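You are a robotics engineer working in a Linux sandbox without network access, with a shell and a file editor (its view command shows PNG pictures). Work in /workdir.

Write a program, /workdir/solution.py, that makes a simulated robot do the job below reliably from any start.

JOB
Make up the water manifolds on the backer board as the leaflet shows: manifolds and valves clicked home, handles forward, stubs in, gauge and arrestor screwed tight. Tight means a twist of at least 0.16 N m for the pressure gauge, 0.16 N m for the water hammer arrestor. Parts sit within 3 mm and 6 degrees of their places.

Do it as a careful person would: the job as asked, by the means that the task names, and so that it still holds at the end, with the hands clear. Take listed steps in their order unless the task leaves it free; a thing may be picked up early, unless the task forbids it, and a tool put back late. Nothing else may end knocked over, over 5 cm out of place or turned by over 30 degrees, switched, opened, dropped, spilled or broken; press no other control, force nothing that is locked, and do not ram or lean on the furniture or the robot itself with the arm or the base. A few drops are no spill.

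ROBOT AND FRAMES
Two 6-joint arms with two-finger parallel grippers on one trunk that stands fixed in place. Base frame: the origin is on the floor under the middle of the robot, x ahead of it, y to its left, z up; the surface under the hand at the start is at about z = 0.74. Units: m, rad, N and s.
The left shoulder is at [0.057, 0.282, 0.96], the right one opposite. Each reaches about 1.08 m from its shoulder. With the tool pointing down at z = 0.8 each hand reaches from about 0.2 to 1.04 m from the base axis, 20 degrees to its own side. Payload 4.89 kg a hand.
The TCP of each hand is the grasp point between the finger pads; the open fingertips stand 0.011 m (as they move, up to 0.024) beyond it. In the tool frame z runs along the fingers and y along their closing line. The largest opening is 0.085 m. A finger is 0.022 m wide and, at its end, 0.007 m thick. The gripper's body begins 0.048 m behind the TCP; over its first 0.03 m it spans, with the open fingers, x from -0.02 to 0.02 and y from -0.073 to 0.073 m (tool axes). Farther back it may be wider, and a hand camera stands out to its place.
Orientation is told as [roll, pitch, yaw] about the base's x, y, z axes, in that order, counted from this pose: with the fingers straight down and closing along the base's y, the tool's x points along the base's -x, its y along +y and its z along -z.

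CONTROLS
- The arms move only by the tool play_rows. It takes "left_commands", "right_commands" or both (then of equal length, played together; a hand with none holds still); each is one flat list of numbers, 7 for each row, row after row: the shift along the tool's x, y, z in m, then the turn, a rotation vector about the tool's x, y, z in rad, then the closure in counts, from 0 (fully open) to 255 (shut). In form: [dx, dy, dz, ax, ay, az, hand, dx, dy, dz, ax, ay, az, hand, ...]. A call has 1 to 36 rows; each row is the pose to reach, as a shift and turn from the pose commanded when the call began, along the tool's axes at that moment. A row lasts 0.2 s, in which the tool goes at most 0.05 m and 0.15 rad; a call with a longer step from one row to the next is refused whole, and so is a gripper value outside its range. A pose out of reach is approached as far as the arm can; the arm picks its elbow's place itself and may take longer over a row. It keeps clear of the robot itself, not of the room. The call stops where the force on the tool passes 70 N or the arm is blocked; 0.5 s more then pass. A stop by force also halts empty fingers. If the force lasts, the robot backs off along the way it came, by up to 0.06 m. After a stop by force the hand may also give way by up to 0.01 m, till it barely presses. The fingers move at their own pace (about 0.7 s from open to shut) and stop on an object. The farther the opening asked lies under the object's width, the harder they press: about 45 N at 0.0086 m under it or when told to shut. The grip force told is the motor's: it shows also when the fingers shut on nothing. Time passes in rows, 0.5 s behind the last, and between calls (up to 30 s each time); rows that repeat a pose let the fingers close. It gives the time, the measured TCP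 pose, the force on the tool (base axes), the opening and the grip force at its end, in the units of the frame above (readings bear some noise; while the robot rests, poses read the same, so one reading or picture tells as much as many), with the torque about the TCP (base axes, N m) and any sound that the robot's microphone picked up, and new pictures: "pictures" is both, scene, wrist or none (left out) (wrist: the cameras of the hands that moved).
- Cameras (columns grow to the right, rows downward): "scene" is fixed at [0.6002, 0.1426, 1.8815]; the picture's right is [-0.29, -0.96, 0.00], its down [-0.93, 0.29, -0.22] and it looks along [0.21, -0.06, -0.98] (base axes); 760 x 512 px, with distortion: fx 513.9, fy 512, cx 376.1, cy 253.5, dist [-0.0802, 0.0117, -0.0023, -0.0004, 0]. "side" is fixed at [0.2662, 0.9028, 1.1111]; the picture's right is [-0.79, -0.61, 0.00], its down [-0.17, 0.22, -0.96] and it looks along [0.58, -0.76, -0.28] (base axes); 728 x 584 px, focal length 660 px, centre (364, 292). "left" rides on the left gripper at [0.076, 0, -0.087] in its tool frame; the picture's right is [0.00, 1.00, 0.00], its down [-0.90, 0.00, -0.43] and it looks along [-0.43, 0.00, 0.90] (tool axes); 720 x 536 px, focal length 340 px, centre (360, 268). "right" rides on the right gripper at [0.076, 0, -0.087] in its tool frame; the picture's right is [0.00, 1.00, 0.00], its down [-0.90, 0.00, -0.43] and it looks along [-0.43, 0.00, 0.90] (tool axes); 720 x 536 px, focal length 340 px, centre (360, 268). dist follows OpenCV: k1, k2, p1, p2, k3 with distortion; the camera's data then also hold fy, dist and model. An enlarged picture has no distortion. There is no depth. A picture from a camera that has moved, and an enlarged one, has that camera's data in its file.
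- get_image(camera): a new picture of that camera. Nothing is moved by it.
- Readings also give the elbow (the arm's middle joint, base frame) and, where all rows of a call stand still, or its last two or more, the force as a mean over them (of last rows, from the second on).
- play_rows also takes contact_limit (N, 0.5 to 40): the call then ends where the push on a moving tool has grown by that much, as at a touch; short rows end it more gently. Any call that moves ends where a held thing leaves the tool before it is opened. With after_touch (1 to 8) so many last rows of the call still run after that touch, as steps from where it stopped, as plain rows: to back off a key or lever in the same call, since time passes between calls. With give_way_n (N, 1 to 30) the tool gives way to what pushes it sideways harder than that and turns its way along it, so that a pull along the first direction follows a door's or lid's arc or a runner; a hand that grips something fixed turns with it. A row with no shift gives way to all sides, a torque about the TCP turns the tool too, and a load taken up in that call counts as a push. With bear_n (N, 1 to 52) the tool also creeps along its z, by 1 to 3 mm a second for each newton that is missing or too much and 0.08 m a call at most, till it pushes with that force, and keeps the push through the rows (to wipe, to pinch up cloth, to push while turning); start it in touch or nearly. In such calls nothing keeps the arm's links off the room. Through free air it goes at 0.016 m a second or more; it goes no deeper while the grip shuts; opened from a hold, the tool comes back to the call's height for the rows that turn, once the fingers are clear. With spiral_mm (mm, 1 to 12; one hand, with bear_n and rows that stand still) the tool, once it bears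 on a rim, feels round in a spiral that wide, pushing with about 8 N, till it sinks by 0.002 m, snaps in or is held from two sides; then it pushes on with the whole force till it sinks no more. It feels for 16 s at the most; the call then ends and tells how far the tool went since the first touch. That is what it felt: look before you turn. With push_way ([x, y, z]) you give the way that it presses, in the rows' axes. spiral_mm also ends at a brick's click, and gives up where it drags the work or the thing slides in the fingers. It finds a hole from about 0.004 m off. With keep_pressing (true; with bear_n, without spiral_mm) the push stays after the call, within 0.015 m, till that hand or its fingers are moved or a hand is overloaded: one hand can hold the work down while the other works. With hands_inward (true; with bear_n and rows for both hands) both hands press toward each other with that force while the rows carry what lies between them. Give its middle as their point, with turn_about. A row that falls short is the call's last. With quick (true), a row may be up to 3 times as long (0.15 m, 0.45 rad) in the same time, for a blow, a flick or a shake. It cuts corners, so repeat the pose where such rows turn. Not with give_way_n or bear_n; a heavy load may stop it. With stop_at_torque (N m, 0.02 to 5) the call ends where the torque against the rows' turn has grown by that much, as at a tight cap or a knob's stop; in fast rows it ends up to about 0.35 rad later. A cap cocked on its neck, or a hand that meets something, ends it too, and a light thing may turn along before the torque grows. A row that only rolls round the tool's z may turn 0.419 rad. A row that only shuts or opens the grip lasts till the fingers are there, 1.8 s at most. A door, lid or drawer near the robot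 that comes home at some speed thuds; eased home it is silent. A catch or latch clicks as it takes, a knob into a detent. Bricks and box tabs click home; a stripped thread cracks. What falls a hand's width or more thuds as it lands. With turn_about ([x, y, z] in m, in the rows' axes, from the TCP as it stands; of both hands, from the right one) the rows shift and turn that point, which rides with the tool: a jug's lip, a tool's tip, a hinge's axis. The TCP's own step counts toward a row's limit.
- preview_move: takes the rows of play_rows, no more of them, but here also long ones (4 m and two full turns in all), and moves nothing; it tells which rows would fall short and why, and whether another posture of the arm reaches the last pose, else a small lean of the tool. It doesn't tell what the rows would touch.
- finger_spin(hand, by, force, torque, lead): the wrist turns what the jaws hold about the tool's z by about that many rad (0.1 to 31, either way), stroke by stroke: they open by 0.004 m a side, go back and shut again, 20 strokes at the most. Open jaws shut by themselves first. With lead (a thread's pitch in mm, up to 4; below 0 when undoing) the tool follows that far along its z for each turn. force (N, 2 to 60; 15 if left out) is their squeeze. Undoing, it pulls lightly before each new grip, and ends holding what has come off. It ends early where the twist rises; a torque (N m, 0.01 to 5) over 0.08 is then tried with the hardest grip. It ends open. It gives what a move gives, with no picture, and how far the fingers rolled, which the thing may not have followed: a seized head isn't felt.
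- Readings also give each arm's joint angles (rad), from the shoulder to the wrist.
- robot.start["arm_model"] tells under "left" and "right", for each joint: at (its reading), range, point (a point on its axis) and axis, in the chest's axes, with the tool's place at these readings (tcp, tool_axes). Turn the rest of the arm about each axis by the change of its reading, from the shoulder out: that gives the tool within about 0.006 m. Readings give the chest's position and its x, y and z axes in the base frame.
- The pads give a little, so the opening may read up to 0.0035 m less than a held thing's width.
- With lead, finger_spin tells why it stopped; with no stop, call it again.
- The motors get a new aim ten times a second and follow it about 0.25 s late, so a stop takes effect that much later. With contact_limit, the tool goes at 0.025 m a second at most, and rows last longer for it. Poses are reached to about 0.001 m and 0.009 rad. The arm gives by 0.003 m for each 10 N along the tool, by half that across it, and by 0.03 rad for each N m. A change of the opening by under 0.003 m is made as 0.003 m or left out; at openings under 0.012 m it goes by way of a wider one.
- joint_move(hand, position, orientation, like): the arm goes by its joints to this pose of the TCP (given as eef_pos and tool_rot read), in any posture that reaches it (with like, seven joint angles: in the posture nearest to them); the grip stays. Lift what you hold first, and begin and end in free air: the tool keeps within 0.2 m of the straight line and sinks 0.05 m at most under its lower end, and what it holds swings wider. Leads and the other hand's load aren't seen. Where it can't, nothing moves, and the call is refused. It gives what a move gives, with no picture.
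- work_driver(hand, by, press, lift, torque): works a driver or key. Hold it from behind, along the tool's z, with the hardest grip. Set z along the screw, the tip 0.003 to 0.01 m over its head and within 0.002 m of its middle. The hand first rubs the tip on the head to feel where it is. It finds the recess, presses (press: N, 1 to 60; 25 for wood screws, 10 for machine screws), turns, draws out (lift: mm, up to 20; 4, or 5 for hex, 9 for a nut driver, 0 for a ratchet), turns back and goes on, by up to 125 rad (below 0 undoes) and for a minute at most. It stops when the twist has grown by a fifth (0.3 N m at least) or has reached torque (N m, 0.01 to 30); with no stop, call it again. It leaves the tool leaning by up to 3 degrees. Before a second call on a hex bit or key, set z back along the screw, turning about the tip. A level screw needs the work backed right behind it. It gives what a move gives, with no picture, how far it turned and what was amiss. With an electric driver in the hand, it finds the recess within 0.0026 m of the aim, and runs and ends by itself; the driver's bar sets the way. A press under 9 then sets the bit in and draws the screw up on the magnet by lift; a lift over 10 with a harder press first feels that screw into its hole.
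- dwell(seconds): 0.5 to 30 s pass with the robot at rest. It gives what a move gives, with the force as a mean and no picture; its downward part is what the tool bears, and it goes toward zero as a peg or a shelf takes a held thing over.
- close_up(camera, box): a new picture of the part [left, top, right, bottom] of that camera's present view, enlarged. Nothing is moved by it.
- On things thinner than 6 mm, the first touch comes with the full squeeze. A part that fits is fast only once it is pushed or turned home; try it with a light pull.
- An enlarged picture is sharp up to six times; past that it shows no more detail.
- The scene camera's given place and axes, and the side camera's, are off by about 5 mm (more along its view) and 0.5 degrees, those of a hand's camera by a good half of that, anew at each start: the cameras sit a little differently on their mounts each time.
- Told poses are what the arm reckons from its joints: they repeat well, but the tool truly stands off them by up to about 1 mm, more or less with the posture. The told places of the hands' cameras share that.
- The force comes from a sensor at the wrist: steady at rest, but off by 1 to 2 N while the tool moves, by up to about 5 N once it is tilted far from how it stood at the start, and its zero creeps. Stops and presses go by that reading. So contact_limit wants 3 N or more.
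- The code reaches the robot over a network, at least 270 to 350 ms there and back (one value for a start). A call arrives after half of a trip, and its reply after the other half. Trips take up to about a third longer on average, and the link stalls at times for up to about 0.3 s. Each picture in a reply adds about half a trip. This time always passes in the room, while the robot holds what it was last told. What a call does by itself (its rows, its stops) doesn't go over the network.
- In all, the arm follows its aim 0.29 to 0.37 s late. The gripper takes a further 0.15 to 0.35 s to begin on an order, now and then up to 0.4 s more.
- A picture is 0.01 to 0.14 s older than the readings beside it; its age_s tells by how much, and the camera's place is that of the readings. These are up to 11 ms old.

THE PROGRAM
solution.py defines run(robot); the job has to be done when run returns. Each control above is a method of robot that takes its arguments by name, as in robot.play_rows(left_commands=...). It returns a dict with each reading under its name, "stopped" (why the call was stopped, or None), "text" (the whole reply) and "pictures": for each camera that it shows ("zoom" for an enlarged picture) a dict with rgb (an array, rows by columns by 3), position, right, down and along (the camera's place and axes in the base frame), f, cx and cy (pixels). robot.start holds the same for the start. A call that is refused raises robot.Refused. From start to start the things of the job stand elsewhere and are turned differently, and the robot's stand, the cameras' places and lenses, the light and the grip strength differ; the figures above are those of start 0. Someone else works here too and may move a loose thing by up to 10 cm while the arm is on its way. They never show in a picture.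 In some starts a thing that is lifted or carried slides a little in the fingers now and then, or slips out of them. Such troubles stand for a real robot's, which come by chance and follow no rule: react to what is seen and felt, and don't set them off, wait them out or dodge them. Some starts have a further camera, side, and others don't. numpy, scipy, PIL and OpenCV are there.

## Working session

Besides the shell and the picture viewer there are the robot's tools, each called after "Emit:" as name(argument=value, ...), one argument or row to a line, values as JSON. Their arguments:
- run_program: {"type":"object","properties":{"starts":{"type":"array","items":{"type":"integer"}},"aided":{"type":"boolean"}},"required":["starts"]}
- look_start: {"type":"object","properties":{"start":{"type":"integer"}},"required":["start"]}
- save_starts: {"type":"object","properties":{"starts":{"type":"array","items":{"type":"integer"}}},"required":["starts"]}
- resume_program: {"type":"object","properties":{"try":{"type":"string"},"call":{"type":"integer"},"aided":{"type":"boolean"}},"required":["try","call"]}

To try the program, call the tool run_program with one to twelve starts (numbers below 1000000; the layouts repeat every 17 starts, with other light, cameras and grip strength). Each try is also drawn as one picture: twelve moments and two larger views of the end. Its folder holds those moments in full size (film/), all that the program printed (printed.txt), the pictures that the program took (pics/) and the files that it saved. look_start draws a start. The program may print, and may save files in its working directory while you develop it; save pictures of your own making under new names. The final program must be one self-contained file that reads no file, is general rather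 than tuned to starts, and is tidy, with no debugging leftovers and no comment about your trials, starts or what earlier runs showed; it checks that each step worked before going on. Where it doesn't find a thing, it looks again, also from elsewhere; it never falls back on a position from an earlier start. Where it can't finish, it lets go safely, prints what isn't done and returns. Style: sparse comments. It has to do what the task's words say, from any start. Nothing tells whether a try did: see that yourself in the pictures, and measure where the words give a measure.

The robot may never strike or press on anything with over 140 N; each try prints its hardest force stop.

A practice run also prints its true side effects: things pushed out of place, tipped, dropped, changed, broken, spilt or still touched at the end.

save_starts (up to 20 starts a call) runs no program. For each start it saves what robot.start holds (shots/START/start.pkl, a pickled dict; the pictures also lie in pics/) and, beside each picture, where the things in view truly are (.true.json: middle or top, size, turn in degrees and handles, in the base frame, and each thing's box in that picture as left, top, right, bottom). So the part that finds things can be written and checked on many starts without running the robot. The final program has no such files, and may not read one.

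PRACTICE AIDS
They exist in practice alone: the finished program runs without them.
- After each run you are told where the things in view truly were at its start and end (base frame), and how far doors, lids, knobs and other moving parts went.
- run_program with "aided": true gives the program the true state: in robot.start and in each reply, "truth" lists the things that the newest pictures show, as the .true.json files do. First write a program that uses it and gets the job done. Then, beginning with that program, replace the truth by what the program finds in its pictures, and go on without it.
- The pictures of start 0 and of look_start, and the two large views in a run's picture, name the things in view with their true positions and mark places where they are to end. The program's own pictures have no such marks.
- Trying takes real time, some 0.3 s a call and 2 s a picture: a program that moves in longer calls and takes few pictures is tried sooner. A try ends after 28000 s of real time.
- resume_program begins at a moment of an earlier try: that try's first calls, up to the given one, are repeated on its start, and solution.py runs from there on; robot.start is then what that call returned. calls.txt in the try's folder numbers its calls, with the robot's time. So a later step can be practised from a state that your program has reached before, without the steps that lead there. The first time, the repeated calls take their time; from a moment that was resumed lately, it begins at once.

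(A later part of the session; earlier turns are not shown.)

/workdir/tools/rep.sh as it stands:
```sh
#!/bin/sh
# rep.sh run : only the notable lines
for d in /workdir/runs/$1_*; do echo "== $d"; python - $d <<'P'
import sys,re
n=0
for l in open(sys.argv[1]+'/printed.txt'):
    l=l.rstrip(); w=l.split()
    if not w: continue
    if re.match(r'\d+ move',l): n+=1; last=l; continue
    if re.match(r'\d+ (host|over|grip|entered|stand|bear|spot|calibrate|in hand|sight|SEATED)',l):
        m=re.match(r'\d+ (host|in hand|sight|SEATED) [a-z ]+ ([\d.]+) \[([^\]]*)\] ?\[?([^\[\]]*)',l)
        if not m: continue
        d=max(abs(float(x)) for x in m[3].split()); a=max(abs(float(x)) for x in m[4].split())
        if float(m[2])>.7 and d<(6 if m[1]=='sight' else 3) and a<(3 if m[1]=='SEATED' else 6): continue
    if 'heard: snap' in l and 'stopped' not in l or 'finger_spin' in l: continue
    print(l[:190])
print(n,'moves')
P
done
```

Emit:
run_program(
  starts=[35,36,39,40,41,42,44,45],
)

```text
start 35: the program ran to its end; ended at 1798 s after 746 calls; force stops 0; side effects: none; picture: runs/022_start35/film.png
truly, at the start (base frame, m): backer board middle [0.73, 0.052, 0.76], turned -84.0 degrees; pipe stub middle [0.615, -0.225, 0.797], turned 171.0 degrees; pipe stub middle [0.661, -0.287, 0.797], turned 171.0 degrees; pipe stub middle [0.599, -0.334, 0.797], turned 171.0 degrees; pipe stub middle [0.669, -0.233, 0.797], turned 171.0 degrees; pipe stub middle [0.607, -0.279, 0.797], turned 171.0 degrees; pipe stub middle [0.652, -0.342, 0.797], turned 171.0 degrees; cold manifold middle [0.936, 0.047, 0.768], turned -83.0 degrees; cold shutoff valve middle [0.704, 0.329, 0.755], turned 117.0 degrees; cold shutoff valve middle [0.573, 0.324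, 0.755], turned -168.0 degrees; cold shutoff valve middle [0.895, 0.282, 0.755], turned -158.0 degrees; cold shutoff valve middle [0.889, 0.553, 0.755], turned -124.0 degrees; pressure gauge middle [1.005, 0.391, 0.761], turned 37.0 degrees; hot manifold middle [0.92, -0.281, 0.753], turned 48.0 degrees; hot shutoff valve middle [0.819, 0.384, 0.755], turned -129.0 degrees; hot shutoff valve middle [0.809, 0.458, 0.755], turned -93.0 degrees
truly, at the end (base frame, m): backer board middle [0.721, 0.054, 0.76], turned -84.0 degrees; pipe stub middle [0.759, 0.173, 0.889], turned -156.0 degrees; pipe stub middle [0.77, 0.064, 0.889], turned -173.0 degrees; pipe stub middle [0.776, 0.009, 0.889], turned -169.0 degrees; pipe stub middle [0.765, 0.118, 0.889], turned -168.0 degrees; pipe stub middle [0.665, 0.108, 0.889], turned -160.0 degrees; pipe stub middle [0.66, 0.163, 0.889], turned -143.0 degrees; cold manifold middle [0.77, 0.07, 0.794], turned -84.0 degrees; cold shutoff valve middle [0.758, 0.118, 0.833], turned -84.0 degrees; cold shutoff valve middle [0.752, 0.172, 0.833], turned -84.0 degrees; cold shutoff valve middle [0.763, 0.063, 0.833], turned -84.0 degrees; cold shutoff valve middle [0.769, 0.008, 0.833], turned -84.0 degrees; pressure gauge middle [0.784, -0.066, 0.822], turned 44.0 degrees; hot manifold middle [0.665, 0.114, 0.794], turned -84.0 degrees; hot shutoff valve middle [0.652, 0.162, 0.833], turned -84.0 degrees; hot shutoff valve middle [0.658, 0.107, 0.833], turned -84.0 degrees
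 hot stub 0.9993 [ 0.07 -0.01 -0.07] [0.06 0.01 0.  ] [171]
1775 host hot valve 0.8927 [ 0.34 -0.27  0.  ] [ 0.01  0.02 -0.04] [172]
1777 over [ 0.44  0.62 27.79] 
1786 entered [ 0.44  0.62 -0.11] [-1.35 -1.01 12.75] 
1794 SEATED hot stub 0.9947 [ 0.59  0.9  -0.78] [ 0.4  -0.35 -0.  ] [173]
Done.
                                                                                                                                                                                                                                                                                                                                                                                                                                                                                                                                                                                                                                                                                                                                                                                                                                                                                                                                                                                                                                                                                                                                                                                                                                                                                                                                                                                                                                                                                                                                                                                                                                                                                                                                                                                                                                                                                                                                                                                                                                                                                                                                                                                      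                                                                                                  .

start 36: the program ran to its end; ended at 1561 s after 597 calls; force stops 0; side effects: none; picture: runs/022_start36/film.png
truly, at the start (base frame, m): backer board middle [0.657, 0.025, 0.76], turned -90.0 degrees; pipe stub middle [0.567, -0.239, 0.797], turned 158.0 degrees; pipe stub middle [0.596, -0.31, 0.797], turned 158.0 degrees; pipe stub middle [0.526, -0.34, 0.797], turned 158.0 degrees; pipe stub middle [0.617, -0.259, 0.797], turned 158.0 degrees; pipe stub middle [0.546, -0.289, 0.797], turned 158.0 degrees; pipe stub middle [0.575, -0.361, 0.797], turned 158.0 degrees; cold manifold middle [0.837, 0.046, 0.768], turned -77.0 degrees; cold shutoff valve middle [0.69, 0.366, 0.755], turned 5.0 degrees; cold shutoff valve middle [0.762, 0.459, 0.755], turned -40.0 degrees; cold shutoff valve middle [0.501, 0.25, 0.755], turned -133.0 degrees; cold shutoff valve middle [0.653, 0.45, 0.755], turned 67.0 degrees; pressure gauge middle [0.768, 0.292, 0.761], turned 29.0 degrees; hot manifold middle [0.743, -0.385, 0.753], turned 80.0 degrees; hot shutoff valve middle [0.581, 0.555, 0.755], turned -138.0 degrees; hot shutoff valve middle [0.555, 0.366, 0.755], turned -169.0 degrees
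truly, at the end (base frame, m): backer board middle [0.656, 0.026, 0.76], turned -90.0 degrees; pipe stub middle [0.707, 0.141, 0.889], turned -171.0 degrees; pipe stub middle [0.706, 0.031, 0.889], turned -175.0 degrees; pipe stub middle [0.706, -0.024, 0.889], turned -176.0 degrees; pipe stub middle [0.706, 0.085, 0.889], turned -168.0 degrees; pipe stub middle [0.607, 0.086, 0.889], turned -174.0 degrees; pipe stub middle [0.607, 0.141, 0.889], turned -161.0 degrees; cold manifold middle [0.706, 0.037, 0.794], turned -90.0 degrees; cold shutoff valve middle [0.7, 0.141, 0.833], turned -91.0 degrees; cold shutoff valve middle [0.699, 0.086, 0.833], turned -90.0 degrees; cold shutoff valve middle [0.699, 0.031, 0.833], turned -90.0 degrees; cold shutoff valve middle [0.698, -0.024, 0.833], turned -90.0 degrees; pressure gauge middle [0.705, -0.099, 0.822], turned 174.0 degrees; hot manifold middle [0.606, 0.092, 0.794], turned -90.0 degrees; hot shutoff valve middle [0.599, 0.086, 0.833], turned -91.0 degrees; hot shutoff valve middle [0.6, 0.141, 0.833], turned -90.0 degrees
nd hot stub 0.9996 [-0.1   0.01  0.13] [-0.05  0.04  0.  ] [153]
1537 host hot valve 0.7873 [ 0.22 -0.46  0.04] [-0.03 -0.02  0.04] [154]
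1539 over [ 0.54 -0.25 27.88] 
1548 entered [ 0.14 -0.05 -0.82] [-1.19 -1.01 13.17] 
1556 SEATED hot stub 1 [ 0.49  0.5  -0.71] [ 0.31 -0.41 -0.  ] [155]
Done.
                                                                                                                                                                                                                                                                                                                                                                                                                                                                                                                                                                                                                                                                                                                                                                                                                                                                                                                                                                                                                                                                                                                                                                                                                                                                                                                                                                                                                                                                                                                                                                                                                                                                                                                                                                                                                                                                                                                                                                                                                                                                                                                                                                                                                                                                                        .

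start 39: the program ran to its end; ended at 1419 s after 568 calls; force stops 0; side effects: none; picture: runs/022_start39/film.png
truly, at the start (base frame, m): backer board middle [0.696, 0.043, 0.76], turned -90.0 degrees; pipe stub middle [0.574, -0.227, 0.797], turned 165.0 degrees; pipe stub middle [0.612, -0.294, 0.797], turned 165.0 degrees; pipe stub middle [0.546, -0.333, 0.797], turned 165.0 degrees; pipe stub middle [0.626, -0.241, 0.797], turned 165.0 degrees; pipe stub middle [0.56, -0.28, 0.797], turned 165.0 degrees; pipe stub middle [0.598, -0.347, 0.797], turned 165.0 degrees; cold manifold middle [0.831, 0.079, 0.768], turned 87.0 degrees; cold shutoff valve middle [0.682, 0.487, 0.755], turned -15.0 degrees; cold shutoff valve middle [0.646, 0.365, 0.755], turned 136.0 degrees; cold shutoff valve middle [0.547, 0.134, 0.755], turned 102.0 degrees; cold shutoff valve middle [0.544, 0.265, 0.755], turned 155.0 degrees; pressure gauge middle [0.914, 0.089, 0.761], turned -175.0 degrees; hot manifold middle [0.999, -0.341, 0.753], turned 41.0 degrees; hot shutoff valve middle [0.782, 0.325, 0.755], turned -40.0 degrees; hot shutoff valve middle [0.916, 0.222, 0.755], turned 176.0 degrees
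truly, at the end (base frame, m): backer board middle [0.695, 0.045, 0.76], turned -90.0 degrees; pipe stub middle [0.745, 0.105, 0.889], turned -167.0 degrees; pipe stub middle [0.744, 0.05, 0.889], turned -160.0 degrees; pipe stub middle [0.744, -0.005, 0.889], turned 180.0 degrees; pipe stub middle [0.745, 0.16, 0.889], turned -166.0 degrees; pipe stub middle [0.645, 0.105, 0.889], turned -170.0 degrees; pipe stub middle [0.644, 0.16, 0.889], turned -150.0 degrees; cold manifold middle [0.745, 0.056, 0.794], turned -90.0 degrees; cold shutoff valve middle [0.738, 0.16, 0.833], turned -90.0 degrees; cold shutoff valve middle [0.737, 0.05, 0.833], turned -90.0 degrees; cold shutoff valve middle [0.737, -0.005, 0.833], turned -90.0 degrees; cold shutoff valve middle [0.738, 0.105, 0.833], turned -90.0 degrees; pressure gauge middle [0.744, -0.08, 0.822], turned 145.0 degrees; hot manifold middle [0.645, 0.111, 0.794], turned -90.0 degrees; hot shutoff valve middle [0.638, 0.105, 0.833], turned -90.0 degrees; hot shutoff valve middle [0.638, 0.16, 0.833], turned -90.0 degrees
nd hot stub 0.9999 [-0.05  0.03  0.06] [-0.06 -0.    0.  ] [144]
1396 host hot valve 0.8866 [-0.06  0.05  0.07] [-0.03 -0.    0.05] [145]
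1398 over [ 0.39 -0.37 28.26] 
1406 entered [-0.01 -0.87 -0.14] [-1.41 -1.09 11.71] 
1414 SEATED hot stub 1 [ 0.86  0.39 -0.85] [ 0.26 -0.16  0.  ] [146]
Done.
                                                                                                                                                                                                                                                                                                                                                                                                                                                                                                                                                                                                                                                                                                                                                                                                                                                                                                                                                                                                                                                                                                                                                                                                                                                                                                                                                                                                                                                                                                                                                                                                                                                                                                                                                                                                                                                                                                                                                                                                                                                                                                                                                                                                                                                                                        .

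start 40: the program ran to its end; ended at 1831 s after 760 calls; force stops 0; side effects: none; picture: runs/022_start40/film.png
truly, at the start (base frame, m): backer board middle [0.725, -0.061, 0.76], turned -87.0 degrees; pipe stub middle [0.652, -0.344, 0.797], turned -156.0 degrees; pipe stub middle [0.723, -0.372, 0.797], turned -156.0 degrees; pipe stub middle [0.696, -0.444, 0.797], turned -156.0 degrees; pipe stub middle [0.701, -0.322, 0.797], turned -156.0 degrees; pipe stub middle [0.674, -0.394, 0.797], turned -156.0 degrees; pipe stub middle [0.746, -0.422, 0.797], turned -156.0 degrees; cold manifold middle [0.896, -0.015, 0.768], turned 77.0 degrees; cold shutoff valve middle [0.526, -0.025, 0.755], turned 169.0 degrees; cold shutoff valve middle [0.553, 0.094, 0.755], turned 80.0 degrees; cold shutoff valve middle [0.855, 0.198, 0.755], turned 68.0 degrees; cold shutoff valve middle [0.683, 0.334, 0.755], turned 24.0 degrees; pressure gauge middle [0.754, 0.194, 0.761], turned -144.0 degrees; hot manifold middle [0.92, -0.386, 0.753], turned 21.0 degrees; hot shutoff valve middle [0.865, 0.427, 0.755], turned -80.0 degrees; hot shutoff valve middle [0.572, 0.293, 0.755], turned 13.0 degrees
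truly, at the end (base frame, m): backer board middle [0.725, -0.059, 0.76], turned -88.0 degrees; pipe stub middle [0.772, 0.004, 0.889], turned -135.0 degrees; pipe stub middle [0.774, -0.051, 0.889], turned -140.0 degrees; pipe stub middle [0.77, 0.058, 0.889], turned -123.0 degrees; pipe stub middle [0.777, -0.107, 0.889], turned -144.0 degrees; pipe stub middle [0.672, -0.001, 0.889], turned -123.0 degrees; pipe stub middle [0.67, 0.053, 0.889], turned -115.0 degrees; cold manifold middle [0.774, -0.046, 0.794], turned -88.0 degrees; cold shutoff valve middle [0.765, 0.003, 0.833], turned -87.0 degrees; cold shutoff valve middle [0.769, -0.107, 0.833], turned -87.0 degrees; cold shutoff valve middle [0.767, -0.052, 0.833], turned -87.0 degrees; cold shutoff valve middle [0.762, 0.058, 0.833], turned -88.0 degrees; pressure gauge middle [0.779, -0.182, 0.821], turned -23.0 degrees; hot manifold middle [0.672, 0.005, 0.794], turned -88.0 degrees; hot shutoff valve middle [0.665, -0.001, 0.833], turned -88.0 degrees; hot shutoff valve middle [0.663, 0.054, 0.833], turned -88.0 degrees
d hot stub 0.987 [ 0.01 -0.03 -0.01] [ 0.01  0.02 -0.  ] [160]
1807 host hot valve 0.9188 [-0.36  0.05  0.07] [-0.03  0.01  0.01] [161]
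1810 over [-0.08  0.07 28.35] 
1818 entered [0.22 0.17 0.05] [-1.84 -0.93 13.25] 
1826 SEATED hot stub 0.9931 [ 0.62 -0.36 -0.08] [ 0.11 -0.48 -0.  ] [162]
Done.
                                                                                                                                                                                                                                                                                                                                                                                                                                                                                                                                                                                                                                                                                                                                                                                                                                                                                                                                                                                                                                                                                                                                                                                                                                                                                                                                                                                                                                                                                                                                                                                                                                                                                                                                                                                                                                                                                                                                                                                                                                                                                                                                                                                                                                                                                        .

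start 41: the program ran to its end; ended at 1471 s after 568 calls; force stops 0; side effects: none; picture: runs/022_start41/film.png
truly, at the start (base frame, m): backer board middle [0.65, -0.053, 0.76], turned -89.0 degrees; pipe stub middle [0.619, -0.356, 0.797], turned 179.0 degrees; pipe stub middle [0.672, -0.412, 0.797], turned 179.0 degrees; pipe stub middle [0.618, -0.466, 0.797], turned 179.0 degrees; pipe stub middle [0.673, -0.357, 0.797], turned 179.0 degrees; pipe stub middle [0.618, -0.411, 0.797], turned 179.0 degrees; pipe stub middle [0.672, -0.467, 0.797], turned 179.0 degrees; cold manifold middle [0.816, 0.011, 0.768], turned 91.0 degrees; cold shutoff valve middle [0.485, 0.029, 0.755], turned -107.0 degrees; cold shutoff valve middle [0.513, 0.332, 0.755], turned 143.0 degrees; cold shutoff valve middle [0.679, 0.223, 0.755], turned 149.0 degrees; cold shutoff valve middle [0.843, 0.372, 0.755], turned -143.0 degrees; pressure gauge middle [0.798, 0.271, 0.761], turned 9.0 degrees; hot manifold middle [0.76, -0.44, 0.753], turned -94.0 degrees; hot shutoff valve middle [0.694, 0.37, 0.755], turned -88.0 degrees; hot shutoff valve middle [0.894, 0.173, 0.755], turned -97.0 degrees
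truly, at the end (base frame, m): backer board middle [0.649, -0.052, 0.76], turned -88.0 degrees; pipe stub middle [0.698, 0.01, 0.889], turned -151.0 degrees; pipe stub middle [0.699, -0.045, 0.889], turned -147.0 degrees; pipe stub middle [0.701, -0.101, 0.889], turned -147.0 degrees; pipe stub middle [0.696, 0.064, 0.889], turned -146.0 degrees; pipe stub middle [0.596, 0.062, 0.889], turned -134.0 degrees; pipe stub middle [0.598, 0.006, 0.889], turned -137.0 degrees; cold manifold middle [0.699, -0.04, 0.794], turned -88.0 degrees; cold shutoff valve middle [0.694, -0.101, 0.833], turned -88.0 degrees; cold shutoff valve middle [0.689, 0.064, 0.833], turned -89.0 degrees; cold shutoff valve middle [0.69, 0.009, 0.833], turned -88.0 degrees; cold shutoff valve middle [0.692, -0.046, 0.833], turned -88.0 degrees; pressure gauge middle [0.703, -0.176, 0.822], turned -17.0 degrees; hot manifold middle [0.597, 0.012, 0.794], turned -88.0 degrees; hot shutoff valve middle [0.589, 0.061, 0.833], turned -88.0 degrees; hot shutoff valve middle [0.59, 0.006, 0.833], turned -88.0 degrees
t stub 0.9934 [-0.06  0.    0.12] [-0.03  0.07  0.  ] [145]
1448 host hot valve 0.8522 [-0.17 -0.38  0.06] [-0.02 -0.01  0.04] [146]
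1450 over [-0.32  0.22 28.6 ] 
1459 entered [-0.32  0.12  0.3 ] [-1.06 -0.07 14.24] 
1467 SEATED hot stub 0.9947 [ 0.22  0.3  -0.28] [ 0.35 -0.48 -0.  ] [147]
Done.
                                                                                                                                                                                                                                                                                                                                                                                                                                                                                                                                                                                                                                                                                                                                                                                                                                                                                                                                                                                                                                                                                                                                                                                                                                                                                                                                                                                                                                                                                                                                                                                                                                                                                                                                                                                                                                                                                                                                                                                                                                                                                                                                                                                                                                                                                        .

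start 42: the program ran to its end; ended at 1512 s after 560 calls; force stops 0; side effects: none; picture: runs/022_start42/film.png
truly, at the start (base frame, m): backer board middle [0.622, 0.079, 0.76], turned -92.0 degrees; pipe stub middle [0.572, -0.208, 0.797], turned -159.0 degrees; pipe stub middle [0.642, -0.241, 0.797], turned -159.0 degrees; pipe stub middle [0.611, -0.311, 0.797], turned -159.0 degrees; pipe stub middle [0.623, -0.189, 0.797], turned -159.0 degrees; pipe stub middle [0.591, -0.26, 0.797], turned -159.0 degrees; pipe stub middle [0.661, -0.292, 0.797], turned -159.0 degrees; cold manifold middle [0.817, 0.064, 0.768], turned 74.0 degrees; cold shutoff valve middle [0.566, 0.436, 0.755], turned -95.0 degrees; cold shutoff valve middle [0.564, 0.358, 0.755], turned -160.0 degrees; cold shutoff valve middle [0.786, 0.581, 0.755], turned -27.0 degrees; cold shutoff valve middle [0.647, 0.604, 0.755], turned -97.0 degrees; pressure gauge middle [0.884, 0.347, 0.761], turned -52.0 degrees; hot manifold middle [0.841, -0.31, 0.753], turned -97.0 degrees; hot shutoff valve middle [0.689, 0.331, 0.755], turned 33.0 degrees; hot shutoff valve middle [0.703, 0.431, 0.755], turned -23.0 degrees
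truly, at the end (base frame, m): backer board middle [0.621, 0.081, 0.76], turned -93.0 degrees; pipe stub middle [0.674, 0.139, 0.889], turned -138.0 degrees; pipe stub middle [0.669, 0.029, 0.889], turned -144.0 degrees; pipe stub middle [0.67, 0.084, 0.889], turned -138.0 degrees; pipe stub middle [0.676, 0.194, 0.889], turned -121.0 degrees; pipe stub middle [0.574, 0.143, 0.889], turned -125.0 degrees; pipe stub middle [0.576, 0.198, 0.889], turned -119.0 degrees; cold manifold middle [0.672, 0.09, 0.794], turned -93.0 degrees; cold shutoff valve middle [0.664, 0.084, 0.833], turned -93.0 degrees; cold shutoff valve middle [0.662, 0.029, 0.833], turned -93.0 degrees; cold shutoff valve middle [0.669, 0.194, 0.833], turned -92.0 degrees; cold shutoff valve middle [0.666, 0.139, 0.833], turned -93.0 degrees; pressure gauge middle [0.666, -0.046, 0.822], turned -116.0 degrees; hot manifold middle [0.574, 0.149, 0.794], turned -93.0 degrees; hot shutoff valve middle [0.566, 0.144, 0.833], turned -93.0 degrees; hot shutoff valve middle [0.569, 0.199, 0.833], turned -93.0 degrees
t stub 0.9985 [-0.04 -0.01  0.06] [ 0.    0.01 -0.  ] [145]
1488 host hot valve 0.8831 [ 0.14 -0.18  0.08] [-0.04 -0.02  0.08] [146]
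1490 over [ 0.13  0.04 27.56] 
1499 entered [-0.27  0.64 -0.54] [-1.87 -1.41 13.61] 
1507 SEATED hot stub 0.9947 [-0.32  0.36 -0.6 ] [ 0.17 -0.43  0.  ] [147]
Done.
                                                                                                                                                                                                                                                                                                                                                                                                                                                                                                                                                                                                                                                                                                                                                                                                                                                                                                                                                                                                                                                                                                                                                                                                                                                                                                                                                                                                                                                                                                                                                                                                                                                                                                                                                                                                                                                                                                                                                                                                                                                                                                                                                                                                                                                                                        .

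start 44: the program ran to its end; ended at 1431 s after 538 calls; force stops 0; side effects: none; picture: runs/022_start44/film.png
truly, at the start (base frame, m): backer board middle [0.711, -0.016, 0.76], turned 94.0 degrees; pipe stub middle [0.55, -0.269, 0.797], turned 174.0 degrees; pipe stub middle [0.598, -0.33, 0.797], turned 174.0 degrees; pipe stub middle [0.539, -0.379, 0.797], turned 174.0 degrees; pipe stub middle [0.604, -0.275, 0.797], turned 174.0 degrees; pipe stub middle [0.545, -0.324, 0.797], turned 174.0 degrees; pipe stub middle [0.593, -0.384, 0.797], turned 174.0 degrees; cold manifold middle [0.855, -0.088, 0.768], turned -90.0 degrees; cold shutoff valve middle [0.503, -0.165, 0.755], turned -57.0 degrees; cold shutoff valve middle [0.625, 0.411, 0.755], turned 19.0 degrees; cold shutoff valve middle [0.873, 0.338, 0.755], turned 61.0 degrees; cold shutoff valve middle [0.878, 0.238, 0.755], turned 113.0 degrees; pressure gauge middle [0.632, 0.226, 0.761], turned 74.0 degrees; hot manifold middle [0.782, -0.419, 0.753], turned -134.0 degrees; hot shutoff valve middle [0.518, -0.067, 0.755], turned 148.0 degrees; hot shutoff valve middle [0.549, 0.109, 0.755], turned -180.0 degrees
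truly, at the end (base frame, m): backer board middle [0.71, -0.016, 0.76], turned 95.0 degrees; pipe stub middle [0.661, -0.026, 0.889], turned -168.0 degrees; pipe stub middle [0.669, -0.135, 0.889], turned -157.0 degrees; pipe stub middle [0.656, 0.03, 0.889], turned -161.0 degrees; pipe stub middle [0.665, -0.08, 0.889], turned -174.0 degrees; pipe stub middle [0.764, -0.072, 0.889], turned -163.0 degrees; pipe stub middle [0.769, -0.127, 0.889], turned -159.0 degrees; cold manifold middle [0.661, -0.031, 0.794], turned 95.0 degrees; cold shutoff valve middle [0.663, 0.03, 0.833], turned 95.0 degrees; cold shutoff valve middle [0.672, -0.08, 0.833], turned 94.0 degrees; cold shutoff valve middle [0.677, -0.134, 0.833], turned 94.0 degrees; cold shutoff valve middle [0.668, -0.025, 0.833], turned 95.0 degrees; pressure gauge middle [0.65, 0.104, 0.822], turned 31.0 degrees; hot manifold middle [0.765, -0.078, 0.794], turned 95.0 degrees; hot shutoff valve middle [0.772, -0.071, 0.833], turned 94.0 degrees; hot shutoff valve middle [0.777, -0.126, 0.833], turned 94.0 degrees
nd hot stub 0.9933 [-0.15 -0.04  0.26] [ 0.02  0.1  -0.  ] [138]
1407 host hot valve 0.9465 [-0.28 -0.67 -0.05] [-0.    0.05 -0.41] [139]
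1410 over [ 0.62  0.15 28.13] 
1418 entered [ 0.22  0.35 -0.47] [-0.84  0.63 10.7 ] 
1426 SEATED hot stub 1 [ 0.54  0.3  -0.75] [ 0.42 -1.11 -0.  ] [140]
Done.
                                                                                                                                                                                                                                                                                                                                                                                                                                                                                                                                                                                                                                                                                                                                                                                                                                                                                                                                                                                                                                                                                                                                                                                                                                                                                                                                                                                                                                                                                                                                                                                                                                                                                                                                                                                                                                                                                                                                                                                                                                                                                                                                                                                                                                                                                        .

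start 45: the program ran to its end; ended at 1816 s after 756 calls; force stops 0; side effects: none; picture: runs/022_start45/film.png
truly, at the start (base frame, m): backer board middle [0.709, -0.066, 0.76], turned 80.0 degrees; pipe stub middle [0.713, -0.38, 0.797], turned -156.0 degrees; pipe stub middle [0.785, -0.409, 0.797], turned -156.0 degrees; pipe stub middle [0.757, -0.481, 0.797], turned -156.0 degrees; pipe stub middle [0.762, -0.358, 0.797], turned -156.0 degrees; pipe stub middle [0.735, -0.43, 0.797], turned -156.0 degrees; pipe stub middle [0.807, -0.459, 0.797], turned -156.0 degrees; cold manifold middle [0.902, -0.044, 0.768], turned -86.0 degrees; cold shutoff valve middle [0.824, 0.234, 0.755], turned -24.0 degrees; cold shutoff valve middle [0.627, 0.197, 0.755], turned -5.0 degrees; cold shutoff valve middle [0.837, 0.343, 0.755], turned -83.0 degrees; cold shutoff valve middle [0.862, 0.441, 0.755], turned -114.0 degrees; pressure gauge middle [0.68, 0.364, 0.761], turned -132.0 degrees; hot manifold middle [0.955, -0.417, 0.753], turned 86.0 degrees; hot shutoff valve middle [0.754, 0.363, 0.755], turned 3.0 degrees; hot shutoff valve middle [0.922, 0.33, 0.755], turned 78.0 degrees
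truly, at the end (base frame, m): backer board middle [0.709, -0.067, 0.76], turned 80.0 degrees; pipe stub middle [0.659, -0.063, 0.889], turned -157.0 degrees; pipe stub middle [0.669, -0.009, 0.889], turned -124.0 degrees; pipe stub middle [0.639, -0.171, 0.889], turned -140.0 degrees; pipe stub middle [0.65, -0.117, 0.889], turned -130.0 degrees; pipe stub middle [0.738, -0.189, 0.889], turned -142.0 degrees; pipe stub middle [0.747, -0.135, 0.889], turned -130.0 degrees; cold manifold middle [0.658, -0.069, 0.794], turned 80.0 degrees; cold shutoff valve middle [0.656, -0.118, 0.833], turned 79.0 degrees; cold shutoff valve middle [0.647, -0.172, 0.833], turned 79.0 degrees; cold shutoff valve middle [0.676, -0.01, 0.833], turned 80.0 degrees; cold shutoff valve middle [0.666, -0.064, 0.833], turned 80.0 degrees; pressure gauge middle [0.682, 0.065, 0.822], turned -174.0 degrees; hot manifold middle [0.747, -0.141, 0.794], turned 80.0 degrees; hot shutoff valve middle [0.745, -0.19, 0.833], turned 80.0 degrees; hot shutoff valve middle [0.755, -0.136, 0.833], turned 79.0 degrees
t stub 0.9939 [-0.01  0.01  0.02] [-0.06  0.05  0.  ] [159]
1792 host hot valve 0.9665 [-0.54 -0.18 -0.16] [-0.03  0.03 -0.13] [160]
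1795 over [ 0.4   0.94 28.43] 
1804 entered [ 0.6   0.04 -0.77] [-1.27  0.06 12.59] 
1811 SEATED hot stub 0.9947 [ 0.42  0.41 -1.19] [ 0.13 -0.53  0.  ] [161]
Done.
                                                                                                                                                                                                                                                                                                                                                                                                                                                                                                                                                                                                                                                                                                                                                                                                                                                                                                                                                                                                                                                                                                                                                                                                                                                                                                                                                                                                                                                                                                                                                                                                                                                                                                                                                                                                                                                                                                                                                                                                                                                                                                                                                                                                                                                                                        .
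```

```bash
cd /workdir; sed -i "s/if 'heard: snap' in l and/if re.match(r'\\\\d+ press',l) or 'held thing left' in l or not l.strip(' .'): continue\n    if 'heard: snap' in l and/" tools/rep.sh; sh tools/rep.sh 022 | grep -v "host assembly 0.[56]" | cut -c1-170; echo; grep -h "host assembly" runs/022_*/printed.txt | awk '{print int($4*20)/20}' | sort | uniq -c
```

```text
== /workdir/runs/022_start35
7 survey [] [] [1]
114 SETBACK the cold manifold slipped out
119 survey ['cold manifold'] [] [3]
140 SETBACK the cold manifold has something in the way
144 survey ['cold manifold'] [] [5]
213 in hand cold manifold 0.894 [-13.23   0.01   6.32] [ -0.01 -39.89  -0.91] [10]
249 host assembly 0.9634 [-7.12  1.3   0.25] [0.06 0.   0.72] [13]
331 SETBACK the hot manifold slipped out
336 survey ['hot manifold'] [] [21]
   > play_rows ['the left tool went since the first touch: [0.0009, -0.0002, -0.0064]', 'stopped in row 3 (left hand): it sank and bears again, or is held from two sides;
567 spiral [ 0.75 -0.07  4.05] [-0.41 -0.26  7.04]
667 screwed 19.73 20.4 the twist at the wrist rose to the torque asked for
722 SETBACK the pressure gauge slipped out
726 survey ['pressure gauge'] [] [52]
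867 screwed 19.42 18.68 the twist at the wrist rose to the torque asked for
962 SEATED cold valve 0.8651 [ 0.29 -0.03  4.89] [ 0.11  0.77 -0.18] [69]
966 SEATED cold valve 0.9017 [-0.45  0.57  5.7 ] [-0.02  0.59 -0.34] [71]
1018 SETBACK the cold valve slipped out
1022 survey ['cold valve'] [] [74]
1039 sight cold valve 0.9402 [-2.57  1.19  2.18] 12.07 [75]
1237 sight cold valve 0.9364 [-0.02 -2.53  1.85] 14.93 [98]
1288 in hand cold valve 0.817 [-1.05 -0.56  4.99] [ 0.54 -3.84  0.1 ] [104]
1473 SEATED hot valve 0.8597 [ 0.13 -0.24  4.72] [ 0.04 -0.06 -0.05] [128]
1478 SEATED hot valve 0.8981 [-0.07  0.23  5.2 ] [ 0.25 -0.42  0.28] [130]
Done.
36 moves
== /workdir/runs/022_start36
6 survey [] ['hot stub'] [1]
89 sweep [ 0.6  -0.28] [] [2]
   > play_rows ['the left tool went since the first touch: [0.0004, -0.001, -0.0064]', 'stopped in row 3 (left hand): it sank and bears again, or is held from two sides; 
320 spiral [-0.11 -0.96  4.18] [-1.21  0.45  7.15]
421 screwed 21.22 20.45 the twist at the wrist rose to the torque asked for
449 in hand pressure gauge 0.5841 [ 0.61  0.43 -0.31] [ 0.08  0.32 -0.  ] [32]
453 in hand pressure gauge 0.6473 [ 9.81  0.89 15.88] [ 0.95 54.21  0.02] [34]
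453 host cold manifold 0 [0. 0. 0.] [0. 0. 0.] [35]
453 SETBACK the backer board is not where it was
473 sight pressure gauge 0.2371 [ 1.32  3.99 -0.41] 0.4202 [36]
473  wide 0.5322 [12.28 36.26  2.21] [37]
487 survey ['backer board', 'pressure gauge'] [] [38]
683 screwed 19.28 18.66 the twist at the wrist rose to the torque asked for
712 SETBACK the cold valve slipped out
717 survey ['cold valve'] [] [50]
1100 sight hot valve 0.9521 [1.08 0.88 0.28] 10.66 [93]
1150 SEATED hot valve 0.925 [0.69 0.24 4.86] [0.21 0.31 0.07] [100]
1154 SEATED hot valve 0.9494 [0.03 1.03 5.17] [0.21 0.36 0.08] [102]
Done.
27 moves
== /workdir/runs/022_start39
6 survey [] ['hot stub', 'hot stub'] [1]
85 sweep [ 0.67 -0.33] [] [2]
166 in hand hot manifold 0.7784 [0.38 1.13 3.2 ] [ 0.44  3.47 -0.67] [11]
432 screwed 14.58 18.78 the twist at the wrist rose to the torque asked for
569 screwed 19.66 18.43 the twist at the wrist rose to the torque asked for
630 SETBACK the cold valve slipped out
635 survey ['cold valve'] [] [44]
970 in hand hot valve 0.9014 [-1.59  0.45  1.11] [ 7.31 -0.03  4.44] [83]
1026 SEATED hot valve 0.9018 [0.33 0.18 4.76] [0.31 0.51 0.23] [91]
1031 SEATED hot valve 0.8978 [-0.86  1.08  5.4 ] [0.28 0.44 0.37] [93]
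Done.
26 moves
== /workdir/runs/022_start40
6 survey [] [] [1]
118 in hand cold manifold 0.8099 [-2.63 -0.    7.95] [ 0.04 -1.2  -0.03] [4]
210 in hand hot manifold 0.9153 [13.68  0.89  6.88] [ 0.47 39.14  0.48] [13]
306 in hand water hammer arrestor 0.6028 [-1.34 -0.04  1.  ] [0.13 0.38 0.13] [23]
   > play_rows ['the left tool went since the first touch: [0.0012, -0.0015, -0.0066]', 'stopped in row 3 (left hand): it sank and bears again, or is held from two sides;
356 spiral [ 1.07 -0.81  3.95] [-0.6   1.47  6.52]
454 screwed 20.09 20.75 the twist at the wrist rose to the torque asked for
   > play_rows ['the right tool went since the first touch: [-0.0001, -0.0002, -0.0002]', 'heard: pop', 'stopped in row 3 (right hand): it sank and bears again, or is hel
536 spiral [-0.27 -0.61  5.15] [-0.52 -0.34  7.77]
636 screwed 26.36 20.47 the twist at the wrist rose to the torque asked for popsnap
866 SETBACK the cold valve slipped out
871 survey ['cold valve'] [] [58]
1027 SETBACK the cold valve slipped out
1032 survey ['cold valve'] [] [71]
1383 SETBACK the hot valve slipped out
1388 survey ['hot valve'] [] [103]
1402 sight hot valve 0.8629 [-6.06 -0.1  -0.27] 0.4287 [104]
1431 sight hot valve 0.8774 [-0.2  -0.16  2.4 ] 10.38 [107]
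1482 host hot manifold 0.6837 [ 0.36  0.83 -0.02] [ 0.   -0.01 -1.31] [114]
1508 SEATED hot valve 0.7982 [-0.53 -0.63  5.07] [-0.02 -0.39  0.03] [117]
1515 SEATED hot valve 0.8994 [-0.4   0.37  5.15] [ 0.05 -0.52  0.05] [119]
Done.
30 moves
== /workdir/runs/022_start41
7 survey [] ['hot stub'] [1]
86 sweep [ 0.65 -0.42] [] [2]
121 in hand cold manifold 0.8934 [3.93 0.51 3.68] [ 0.86  0.71 -0.05] [5]
149 SEATED cold manifold 0.8749 [-0.76 -1.37 -3.07] [-1.01  0.83  0.09] [9]
   > play_rows ['the left tool went since the first touch: [0.0007, -0.0014, -0.0064]', 'stopped in row 3 (left hand): it sank and bears again, or is held from two sides;
358 spiral [ 0.37 -1.33  4.33] [-0.78  0.39  7.66]
457 screwed 22.78 20.63 the twist at the wrist rose to the torque asked for
596 screwed 20.46 18.57 the twist at the wrist rose to the torque asked for
1112 in hand hot valve 0.9066 [-1.1   0.34  1.42] [7.99 0.13 4.34] [97]
   > play_rows ['the right tool went since the first touch: [-0.0025, -0.0008, -0.0208]', 'stopped in row 3 (right hand): it sank and bears again, or is held from two sid
1366 spiral [-2.83 -0.04  1.56] [-0.36  0.17  6.86]
Done.
27 moves
== /workdir/runs/022_start42
6 survey [] ['cold manifold'] [1]
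100 sweep [0.82 0.07] [] [2]
131 in hand cold manifold 0.885 [-0.54  0.03  7.68] [ 0.39 -0.58  0.29] [5]
385 SETBACK the water hammer arrestor slipped out
390 survey ['water hammer arrestor'] [] [28]
528 screwed 14.29 18.48 the twist at the wrist rose to the torque asked for
556 in hand pressure gauge 0.5857 [ 0.71 -0.05 -0.24] [0.04 0.27 0.  ] [38]
560 in hand pressure gauge 0.5798 [-0.    0.01  0.  ] [-0.02  0.03  0.  ] [40]
670 screwed 19.58 18.41 the twist at the wrist rose to the torque asked for
917 in hand cold valve 0.7072 [-0.96 -0.13  4.84] [-0.35 -1.25 -1.7 ] [68]
921 host cold manifold 0.6239 [ 1.89 -0.49  0.02] [-0.   -0.01  0.12] [71]
1034 sight hot valve 0.8879 [-2.6  -1.69  1.4 ] 11.98 [83]
   > play_rows ['the right tool went since the first touch: [-0.0005, -0.0002, -0.0006]']
1324 spiral [-0.42 -0.65 -0.97] [ 1.26 -0.07  7.55]
   > play_rows ['the right tool went since the first touch: [0.0004, 0.0003, -0.0003]']
1386 spiral [ 0.36  0.83 17.99] [-0.39 -0.81  7.43]
1394 in hand cold stub 0.8215 [-4.01  0.21  9.44] [-0.19  5.54  0.07] [131]
Done.
26 moves
== /workdir/runs/022_start44
6 survey [] [] [1]
137 SEATED cold manifold 0.8018 [-0.1   0.39 -4.99] [2.3  0.   0.55] [8]
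433 screwed 14.03 18.61 the twist at the wrist rose to the torque asked for
574 screwed 19.63 18.59 the twist at the wrist rose to the torque asked for
791 in hand cold valve 0.6727 [ 0.36  0.02 -0.59] [ 0.64  0.   -0.08] [60]
982 in hand hot valve 0.8582 [-0.99  1.05  1.28] [7.38 0.11 4.04] [80]
Done.
24 moves
== /workdir/runs/022_start45
7 survey [] [] [1]
   > play_rows ['heard: pop']
484 screwed 13.21 18.73 the twist at the wrist rose to the torque asked for popsnap
703 screwed 19.11 18.73 the twist at the wrist rose to the torque asked for
1141 sight cold valve 0.8703 [-0.61 -3.79  2.31] 13.91 [85]
1289 SETBACK something lies where the hot valve was to stand
1302 sight hot valve 0.916 [2.22 0.08 0.95] 6.903 [99]
1307 survey [] [] [100]
1335 in hand hot valve 0.9048 [-2.8   0.12  4.56] [ 0.21 -1.37  0.03] [103]
1437 sight hot valve 0.932 [0.64 1.09 0.29] 16.08 [111]
Done.
28 moves

      4 0.7
     26 0.75
     69 0.8
     27 0.85
      9 0.9
      1 0.95
```

```bash
cd /workdir; p(){ echo "== $1"; awk -v a=$2 -v b=$3 '{if($1+0>0)t=$1+0; if(t>=a&&t<=b)print}' runs/$1/printed.txt | cut -c1-260; }; p 022_start40 460 720; p 022_start45 340 560; p 022_start36 425 500
```

```text
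== 022_start40
471 sight pressure gauge 0.9447 [-2.92 -1.53  0.03] 0.4297 [32]
480 grip 42 [ 0.25 -0.41  1.53] 
488 in hand pressure gauge 0.8708 [ 0.14  0.18 -0.76] [ 0.15 -0.02 -0.04] [33]
494 stand 0.8125 [0.1 0.2 0.8] 
499 sight pressure gauge 0.9373 [ 0.91 -0.28  0.31] 0.1981 [34]
499 move pressure gauge right 0.01201 0.1981 [ 833.91 -337.28  761.31] final 
502 sight pressure gauge 0.9394 [ 0.07 -0.11  0.14] 0.1525 [35]
511 grip 42.7 [-0.15 -0.07 -0.1 ] 
516 host assembly 0.8822 [0.14 0.56 0.  ] [ 0.04 -0.1  -0.25] [36]
516 in hand pressure gauge 0.8977 [ 0.4   0.88 -0.18] [ 0.08  0.18 -0.  ] [37]
516 host cold manifold 0.8754 [ 0.3   0.34 -0.29] [ 0.06 -0.01  0.05] [38]
519 in hand pressure gauge 0.9374 [ 0.01 -0.03 -0.02] [ 0.05  0.02 -0.  ] [39]
519 host cold manifold 0.8207 [ 0.01  0.28 -0.19] [ 0.02 -0.    0.02] [40]
522 over [ 0.13  0.59 19.15] 
527 entered [ 0.33  0.39 11.85] [-0.84  0.14  7.87] 
   > play_rows ['the right tool went since the first touch: [-0.0001, -0.0002, -0.0002]', 'heard: pop', 'stopped in row 3 (right hand): it sank and bears again, or is held from two sides; the commanded pose is now the measured one']
536 spiral [-0.27 -0.61  5.15] [-0.52 -0.34  7.77] 
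   > play_rows ['heard: snap']
   > finger_spin ['fingers rolled: 16.005', 'strokes: 7']
   > finger_spin ['fingers rolled: 4.468', 'strokes: 4', 'stopped: the twist at the wrist rose to the torque asked for']
636 screwed 26.36 20.47 the twist at the wrist rose to the torque asked for popsnap 
641 SEATED pressure gauge 0.9303 [-0.4  -0.02  0.05] [ 0.16  0.01 -0.  ] [41]
647 SEATED cold manifold 0.913 [-1.16  0.04 -0.11] [ 0.19 -0.57 -0.1 ] [42]
659 press [ -0.14   0.44 -10.83] [-0.78 -0.7   6.3 ] 
660 press [ -0.14   0.44 -10.83] [-1.98 -1.2   9.8 ] 
662 press [ -0.14   0.44 -10.83] [-3.28 -1.7  15.5 ] 
664 press [ -0.14   0.54 -10.83] [-4.38 -2.2  21.4 ] 
666 press [ -0.14   0.54 -10.83] [-5.38 -2.8  24.7 ] 
668 press [ -0.14   0.54 -10.83] [-6.68 -3.5  30.6 ] 
669 press [ -0.04   0.54 -10.93] [-7.98 -3.9  36.1 ] 
671 press [ -0.04   0.54 -10.93] [-8.48 -4.4  39.7 ] 
673 press [ -0.04   0.54 -10.93] [-9.98 -4.7  45.1 ] 
675 press [ -0.04   0.54 -10.93] [-11.38  -5.5   51.  ] 
681 SEATED cold manifold 0.8909 [-0.85  0.16 -0.54] [ 0.15 -0.38 -0.17] [43]
689 SEATED hot manifold 0.8741 [-1.02 -0.86  0.06] [-0.09 -0.11  0.33] [44]
701 press [  0.3   -0.28 -10.23] [-1.01 -0.11  7.24] 
702 press [  0.3   -0.28 -10.23] [-2.21  0.69 10.74] 
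704 press [  0.3   -0.28 -10.23] [-3.31  1.49 17.04] 
706 press [  0.3   -0.38 -10.33] [-4.81  2.29 23.14] 
708 press [  0.3   -0.28 -10.33] [-4.21  0.39 26.54] 
709 press [  0.3   -0.28 -10.33] [-5.61  1.19 32.64] 
711 press [  0.3   -0.28 -10.33] [-7.21  2.19 38.64] 
713 press [  0.3   -0.38 -10.33] [-9.31  4.89 42.94] 
715 press [  0.3   -0.28 -10.33] [-9.41  3.39 48.54] 
== 022_start45
344 in hand water hammer arrestor 0.9099 [ 0.43 -0.15 -0.06] [ 0.09 -0.11  0.16] [27]
350 stand -0.9195 [ 0.2 -0.1  1.5] 
355 sight water hammer arrestor 0.9397 [ 0.11  0.1  -0.37] 0.4583 [28]
355 move water hammer arrestor left 0.00913 0.4583 [736.11 206.1  781.78] final 
361 sight water hammer arrestor 0.9027 [ 1.07  0.96 -0.17] 0.5429 [29]
370 grip 28.1 [0.13 0.59 0.13] 
375 host assembly 0.8878 [-0.23 -0.84 -0.16] [ 0.01 -0.02  0.17] [30]
375 in hand water hammer arrestor 0.9172 [-0.21  0.74  0.33] [ 0.3 -0.2 -0. ] [31]
375 host hot manifold 0.9134 [ 0.19 -0.49 -0.46] [-0.05 -0.01  0.12] [32]
379 in hand water hammer arrestor 0.8989 [ 0.01 -0.   -0.06] [-0.01 -0.11 -0.  ] [33]
379 host hot manifold 0.9017 [ 0.16 -0.45 -0.55] [-0.03 -0.01  0.17] [34]
381 over [ 0.24  0.27 19.38] 
   > play_rows ['heard: pop']
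388 entered [0.14 0.07 3.78] [0.9  1.51 7.7 ] 
   > finger_spin ['heard: snap', 'fingers rolled: 16.005', 'strokes: 7']
   > finger_spin ['fingers rolled: 2.723', 'strokes: 4', 'stopped: the twist at the wrist rose to the torque asked for']
484 screwed 13.21 18.73 the twist at the wrist rose to the torque asked for popsnap 
489 SEATED water hammer arrestor 0.9091 [ 0.81 -0.35 -1.88] [-0.03 -0.01  0.  ] [35]
498 SEATED cold manifold 0.9459 [-0.25  0.82 -0.2 ] [ 0.07 -0.39 -0.14] [36]
509 press [ -0.58   0.13 -10.13] [-0.52 -0.83  7.11] 
511 press [ -0.48   0.03 -10.23] [-3.02  1.07 11.31] 
513 press [ -0.48   0.03 -10.23] [-4.52 -0.03 17.71] 
514 press [ -0.58   0.13 -10.23] [-5.12 -3.03 24.31] 
516 press [ -0.58   0.13 -10.23] [-6.22 -3.33 28.31] 
518 press [ -0.58   0.13 -10.23] [-7.62 -4.13 34.51] 
520 press [ -0.58   0.13 -10.23] [-9.22 -5.03 41.01] 
522 press [ -0.58   0.13 -10.23] [-10.22  -5.23  45.01] 
523 press [ -0.58   0.13 -10.33] [-11.72  -6.33  51.01] 
530 SEATED cold manifold 0.9056 [0.03 0.86 0.03] [-0.01 -0.36 -0.15] [37]
533 SEATED hot manifold 0.8882 [ 0.2   0.75 -0.55] [ 0.06 -0.65 -0.22] [38]
544 press [  0.12   0.29 -10.53] [-0.93 -0.84  6.37] 
546 press [  0.12   0.29 -10.53] [-2.23 -1.54 10.67] 
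548 press [  0.12   0.29 -10.53] [-3.63 -1.64 16.17] 
550 press [  0.12   0.29 -10.63] [-5.13 -1.94 22.67] 
551 press [  0.12   0.29 -10.63] [-5.93 -2.24 26.37] 
553 press [  0.12   0.39 -10.63] [-7.63 -3.14 32.47] 
555 press [  0.12   0.39 -10.63] [-8.93 -3.64 38.57] 
556 press [  0.12   0.39 -10.63] [-9.93 -3.84 42.57] 
558 press [  0.12   0.39 -10.63] [-11.63  -4.44  48.47] 
== 022_start36
426 SEATED water hammer arrestor 0.9355 [-0.05 -1.3  -2.  ] [ 0.04 -0.04 -0.  ] [29]
426 move pressure gauge left 0.005606 0.1265 [768.16 289.9  761.02] final 
433 sight pressure gauge 0.9583 [0.06 2.2  0.39] 0.08855 [30]
442 grip 42.4 [ 0.   -0.11  0.31] 
449 host assembly 0.8519 [-0.67  0.75  0.01] [ 0.01 -0.1   0.17] [31]
449 in hand pressure gauge 0.5841 [ 0.61  0.43 -0.31] [ 0.08  0.32 -0.  ] [32]
449 host cold manifold 0.8133 [-0.24  0.27 -0.02] [ 0.    0.   -0.08] [33]
453 in hand pressure gauge 0.6473 [ 9.81  0.89 15.88] [ 0.95 54.21  0.02] [34]
453 host cold manifold 0 [0. 0. 0.] [0. 0. 0.] [35]
453 SETBACK the backer board is not where it was 
468 stand -5.532 [0.5 0.  0. ] 
473 sight pressure gauge 0.2371 [ 1.32  3.99 -0.41] 0.4202 [36]
473  wide 0.5322 [12.28 36.26  2.21] [37]
487 spot pressure gauge 1 
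487 spot pressure gauge 1 ([807.21 283.38 750.67] 0.8286) 
487 survey ['backer board', 'pressure gauge'] [] [38]
487 move pressure gauge left 3.33 34.78 [810.72 302.05 759.61] [811. 297. 740.] 
```

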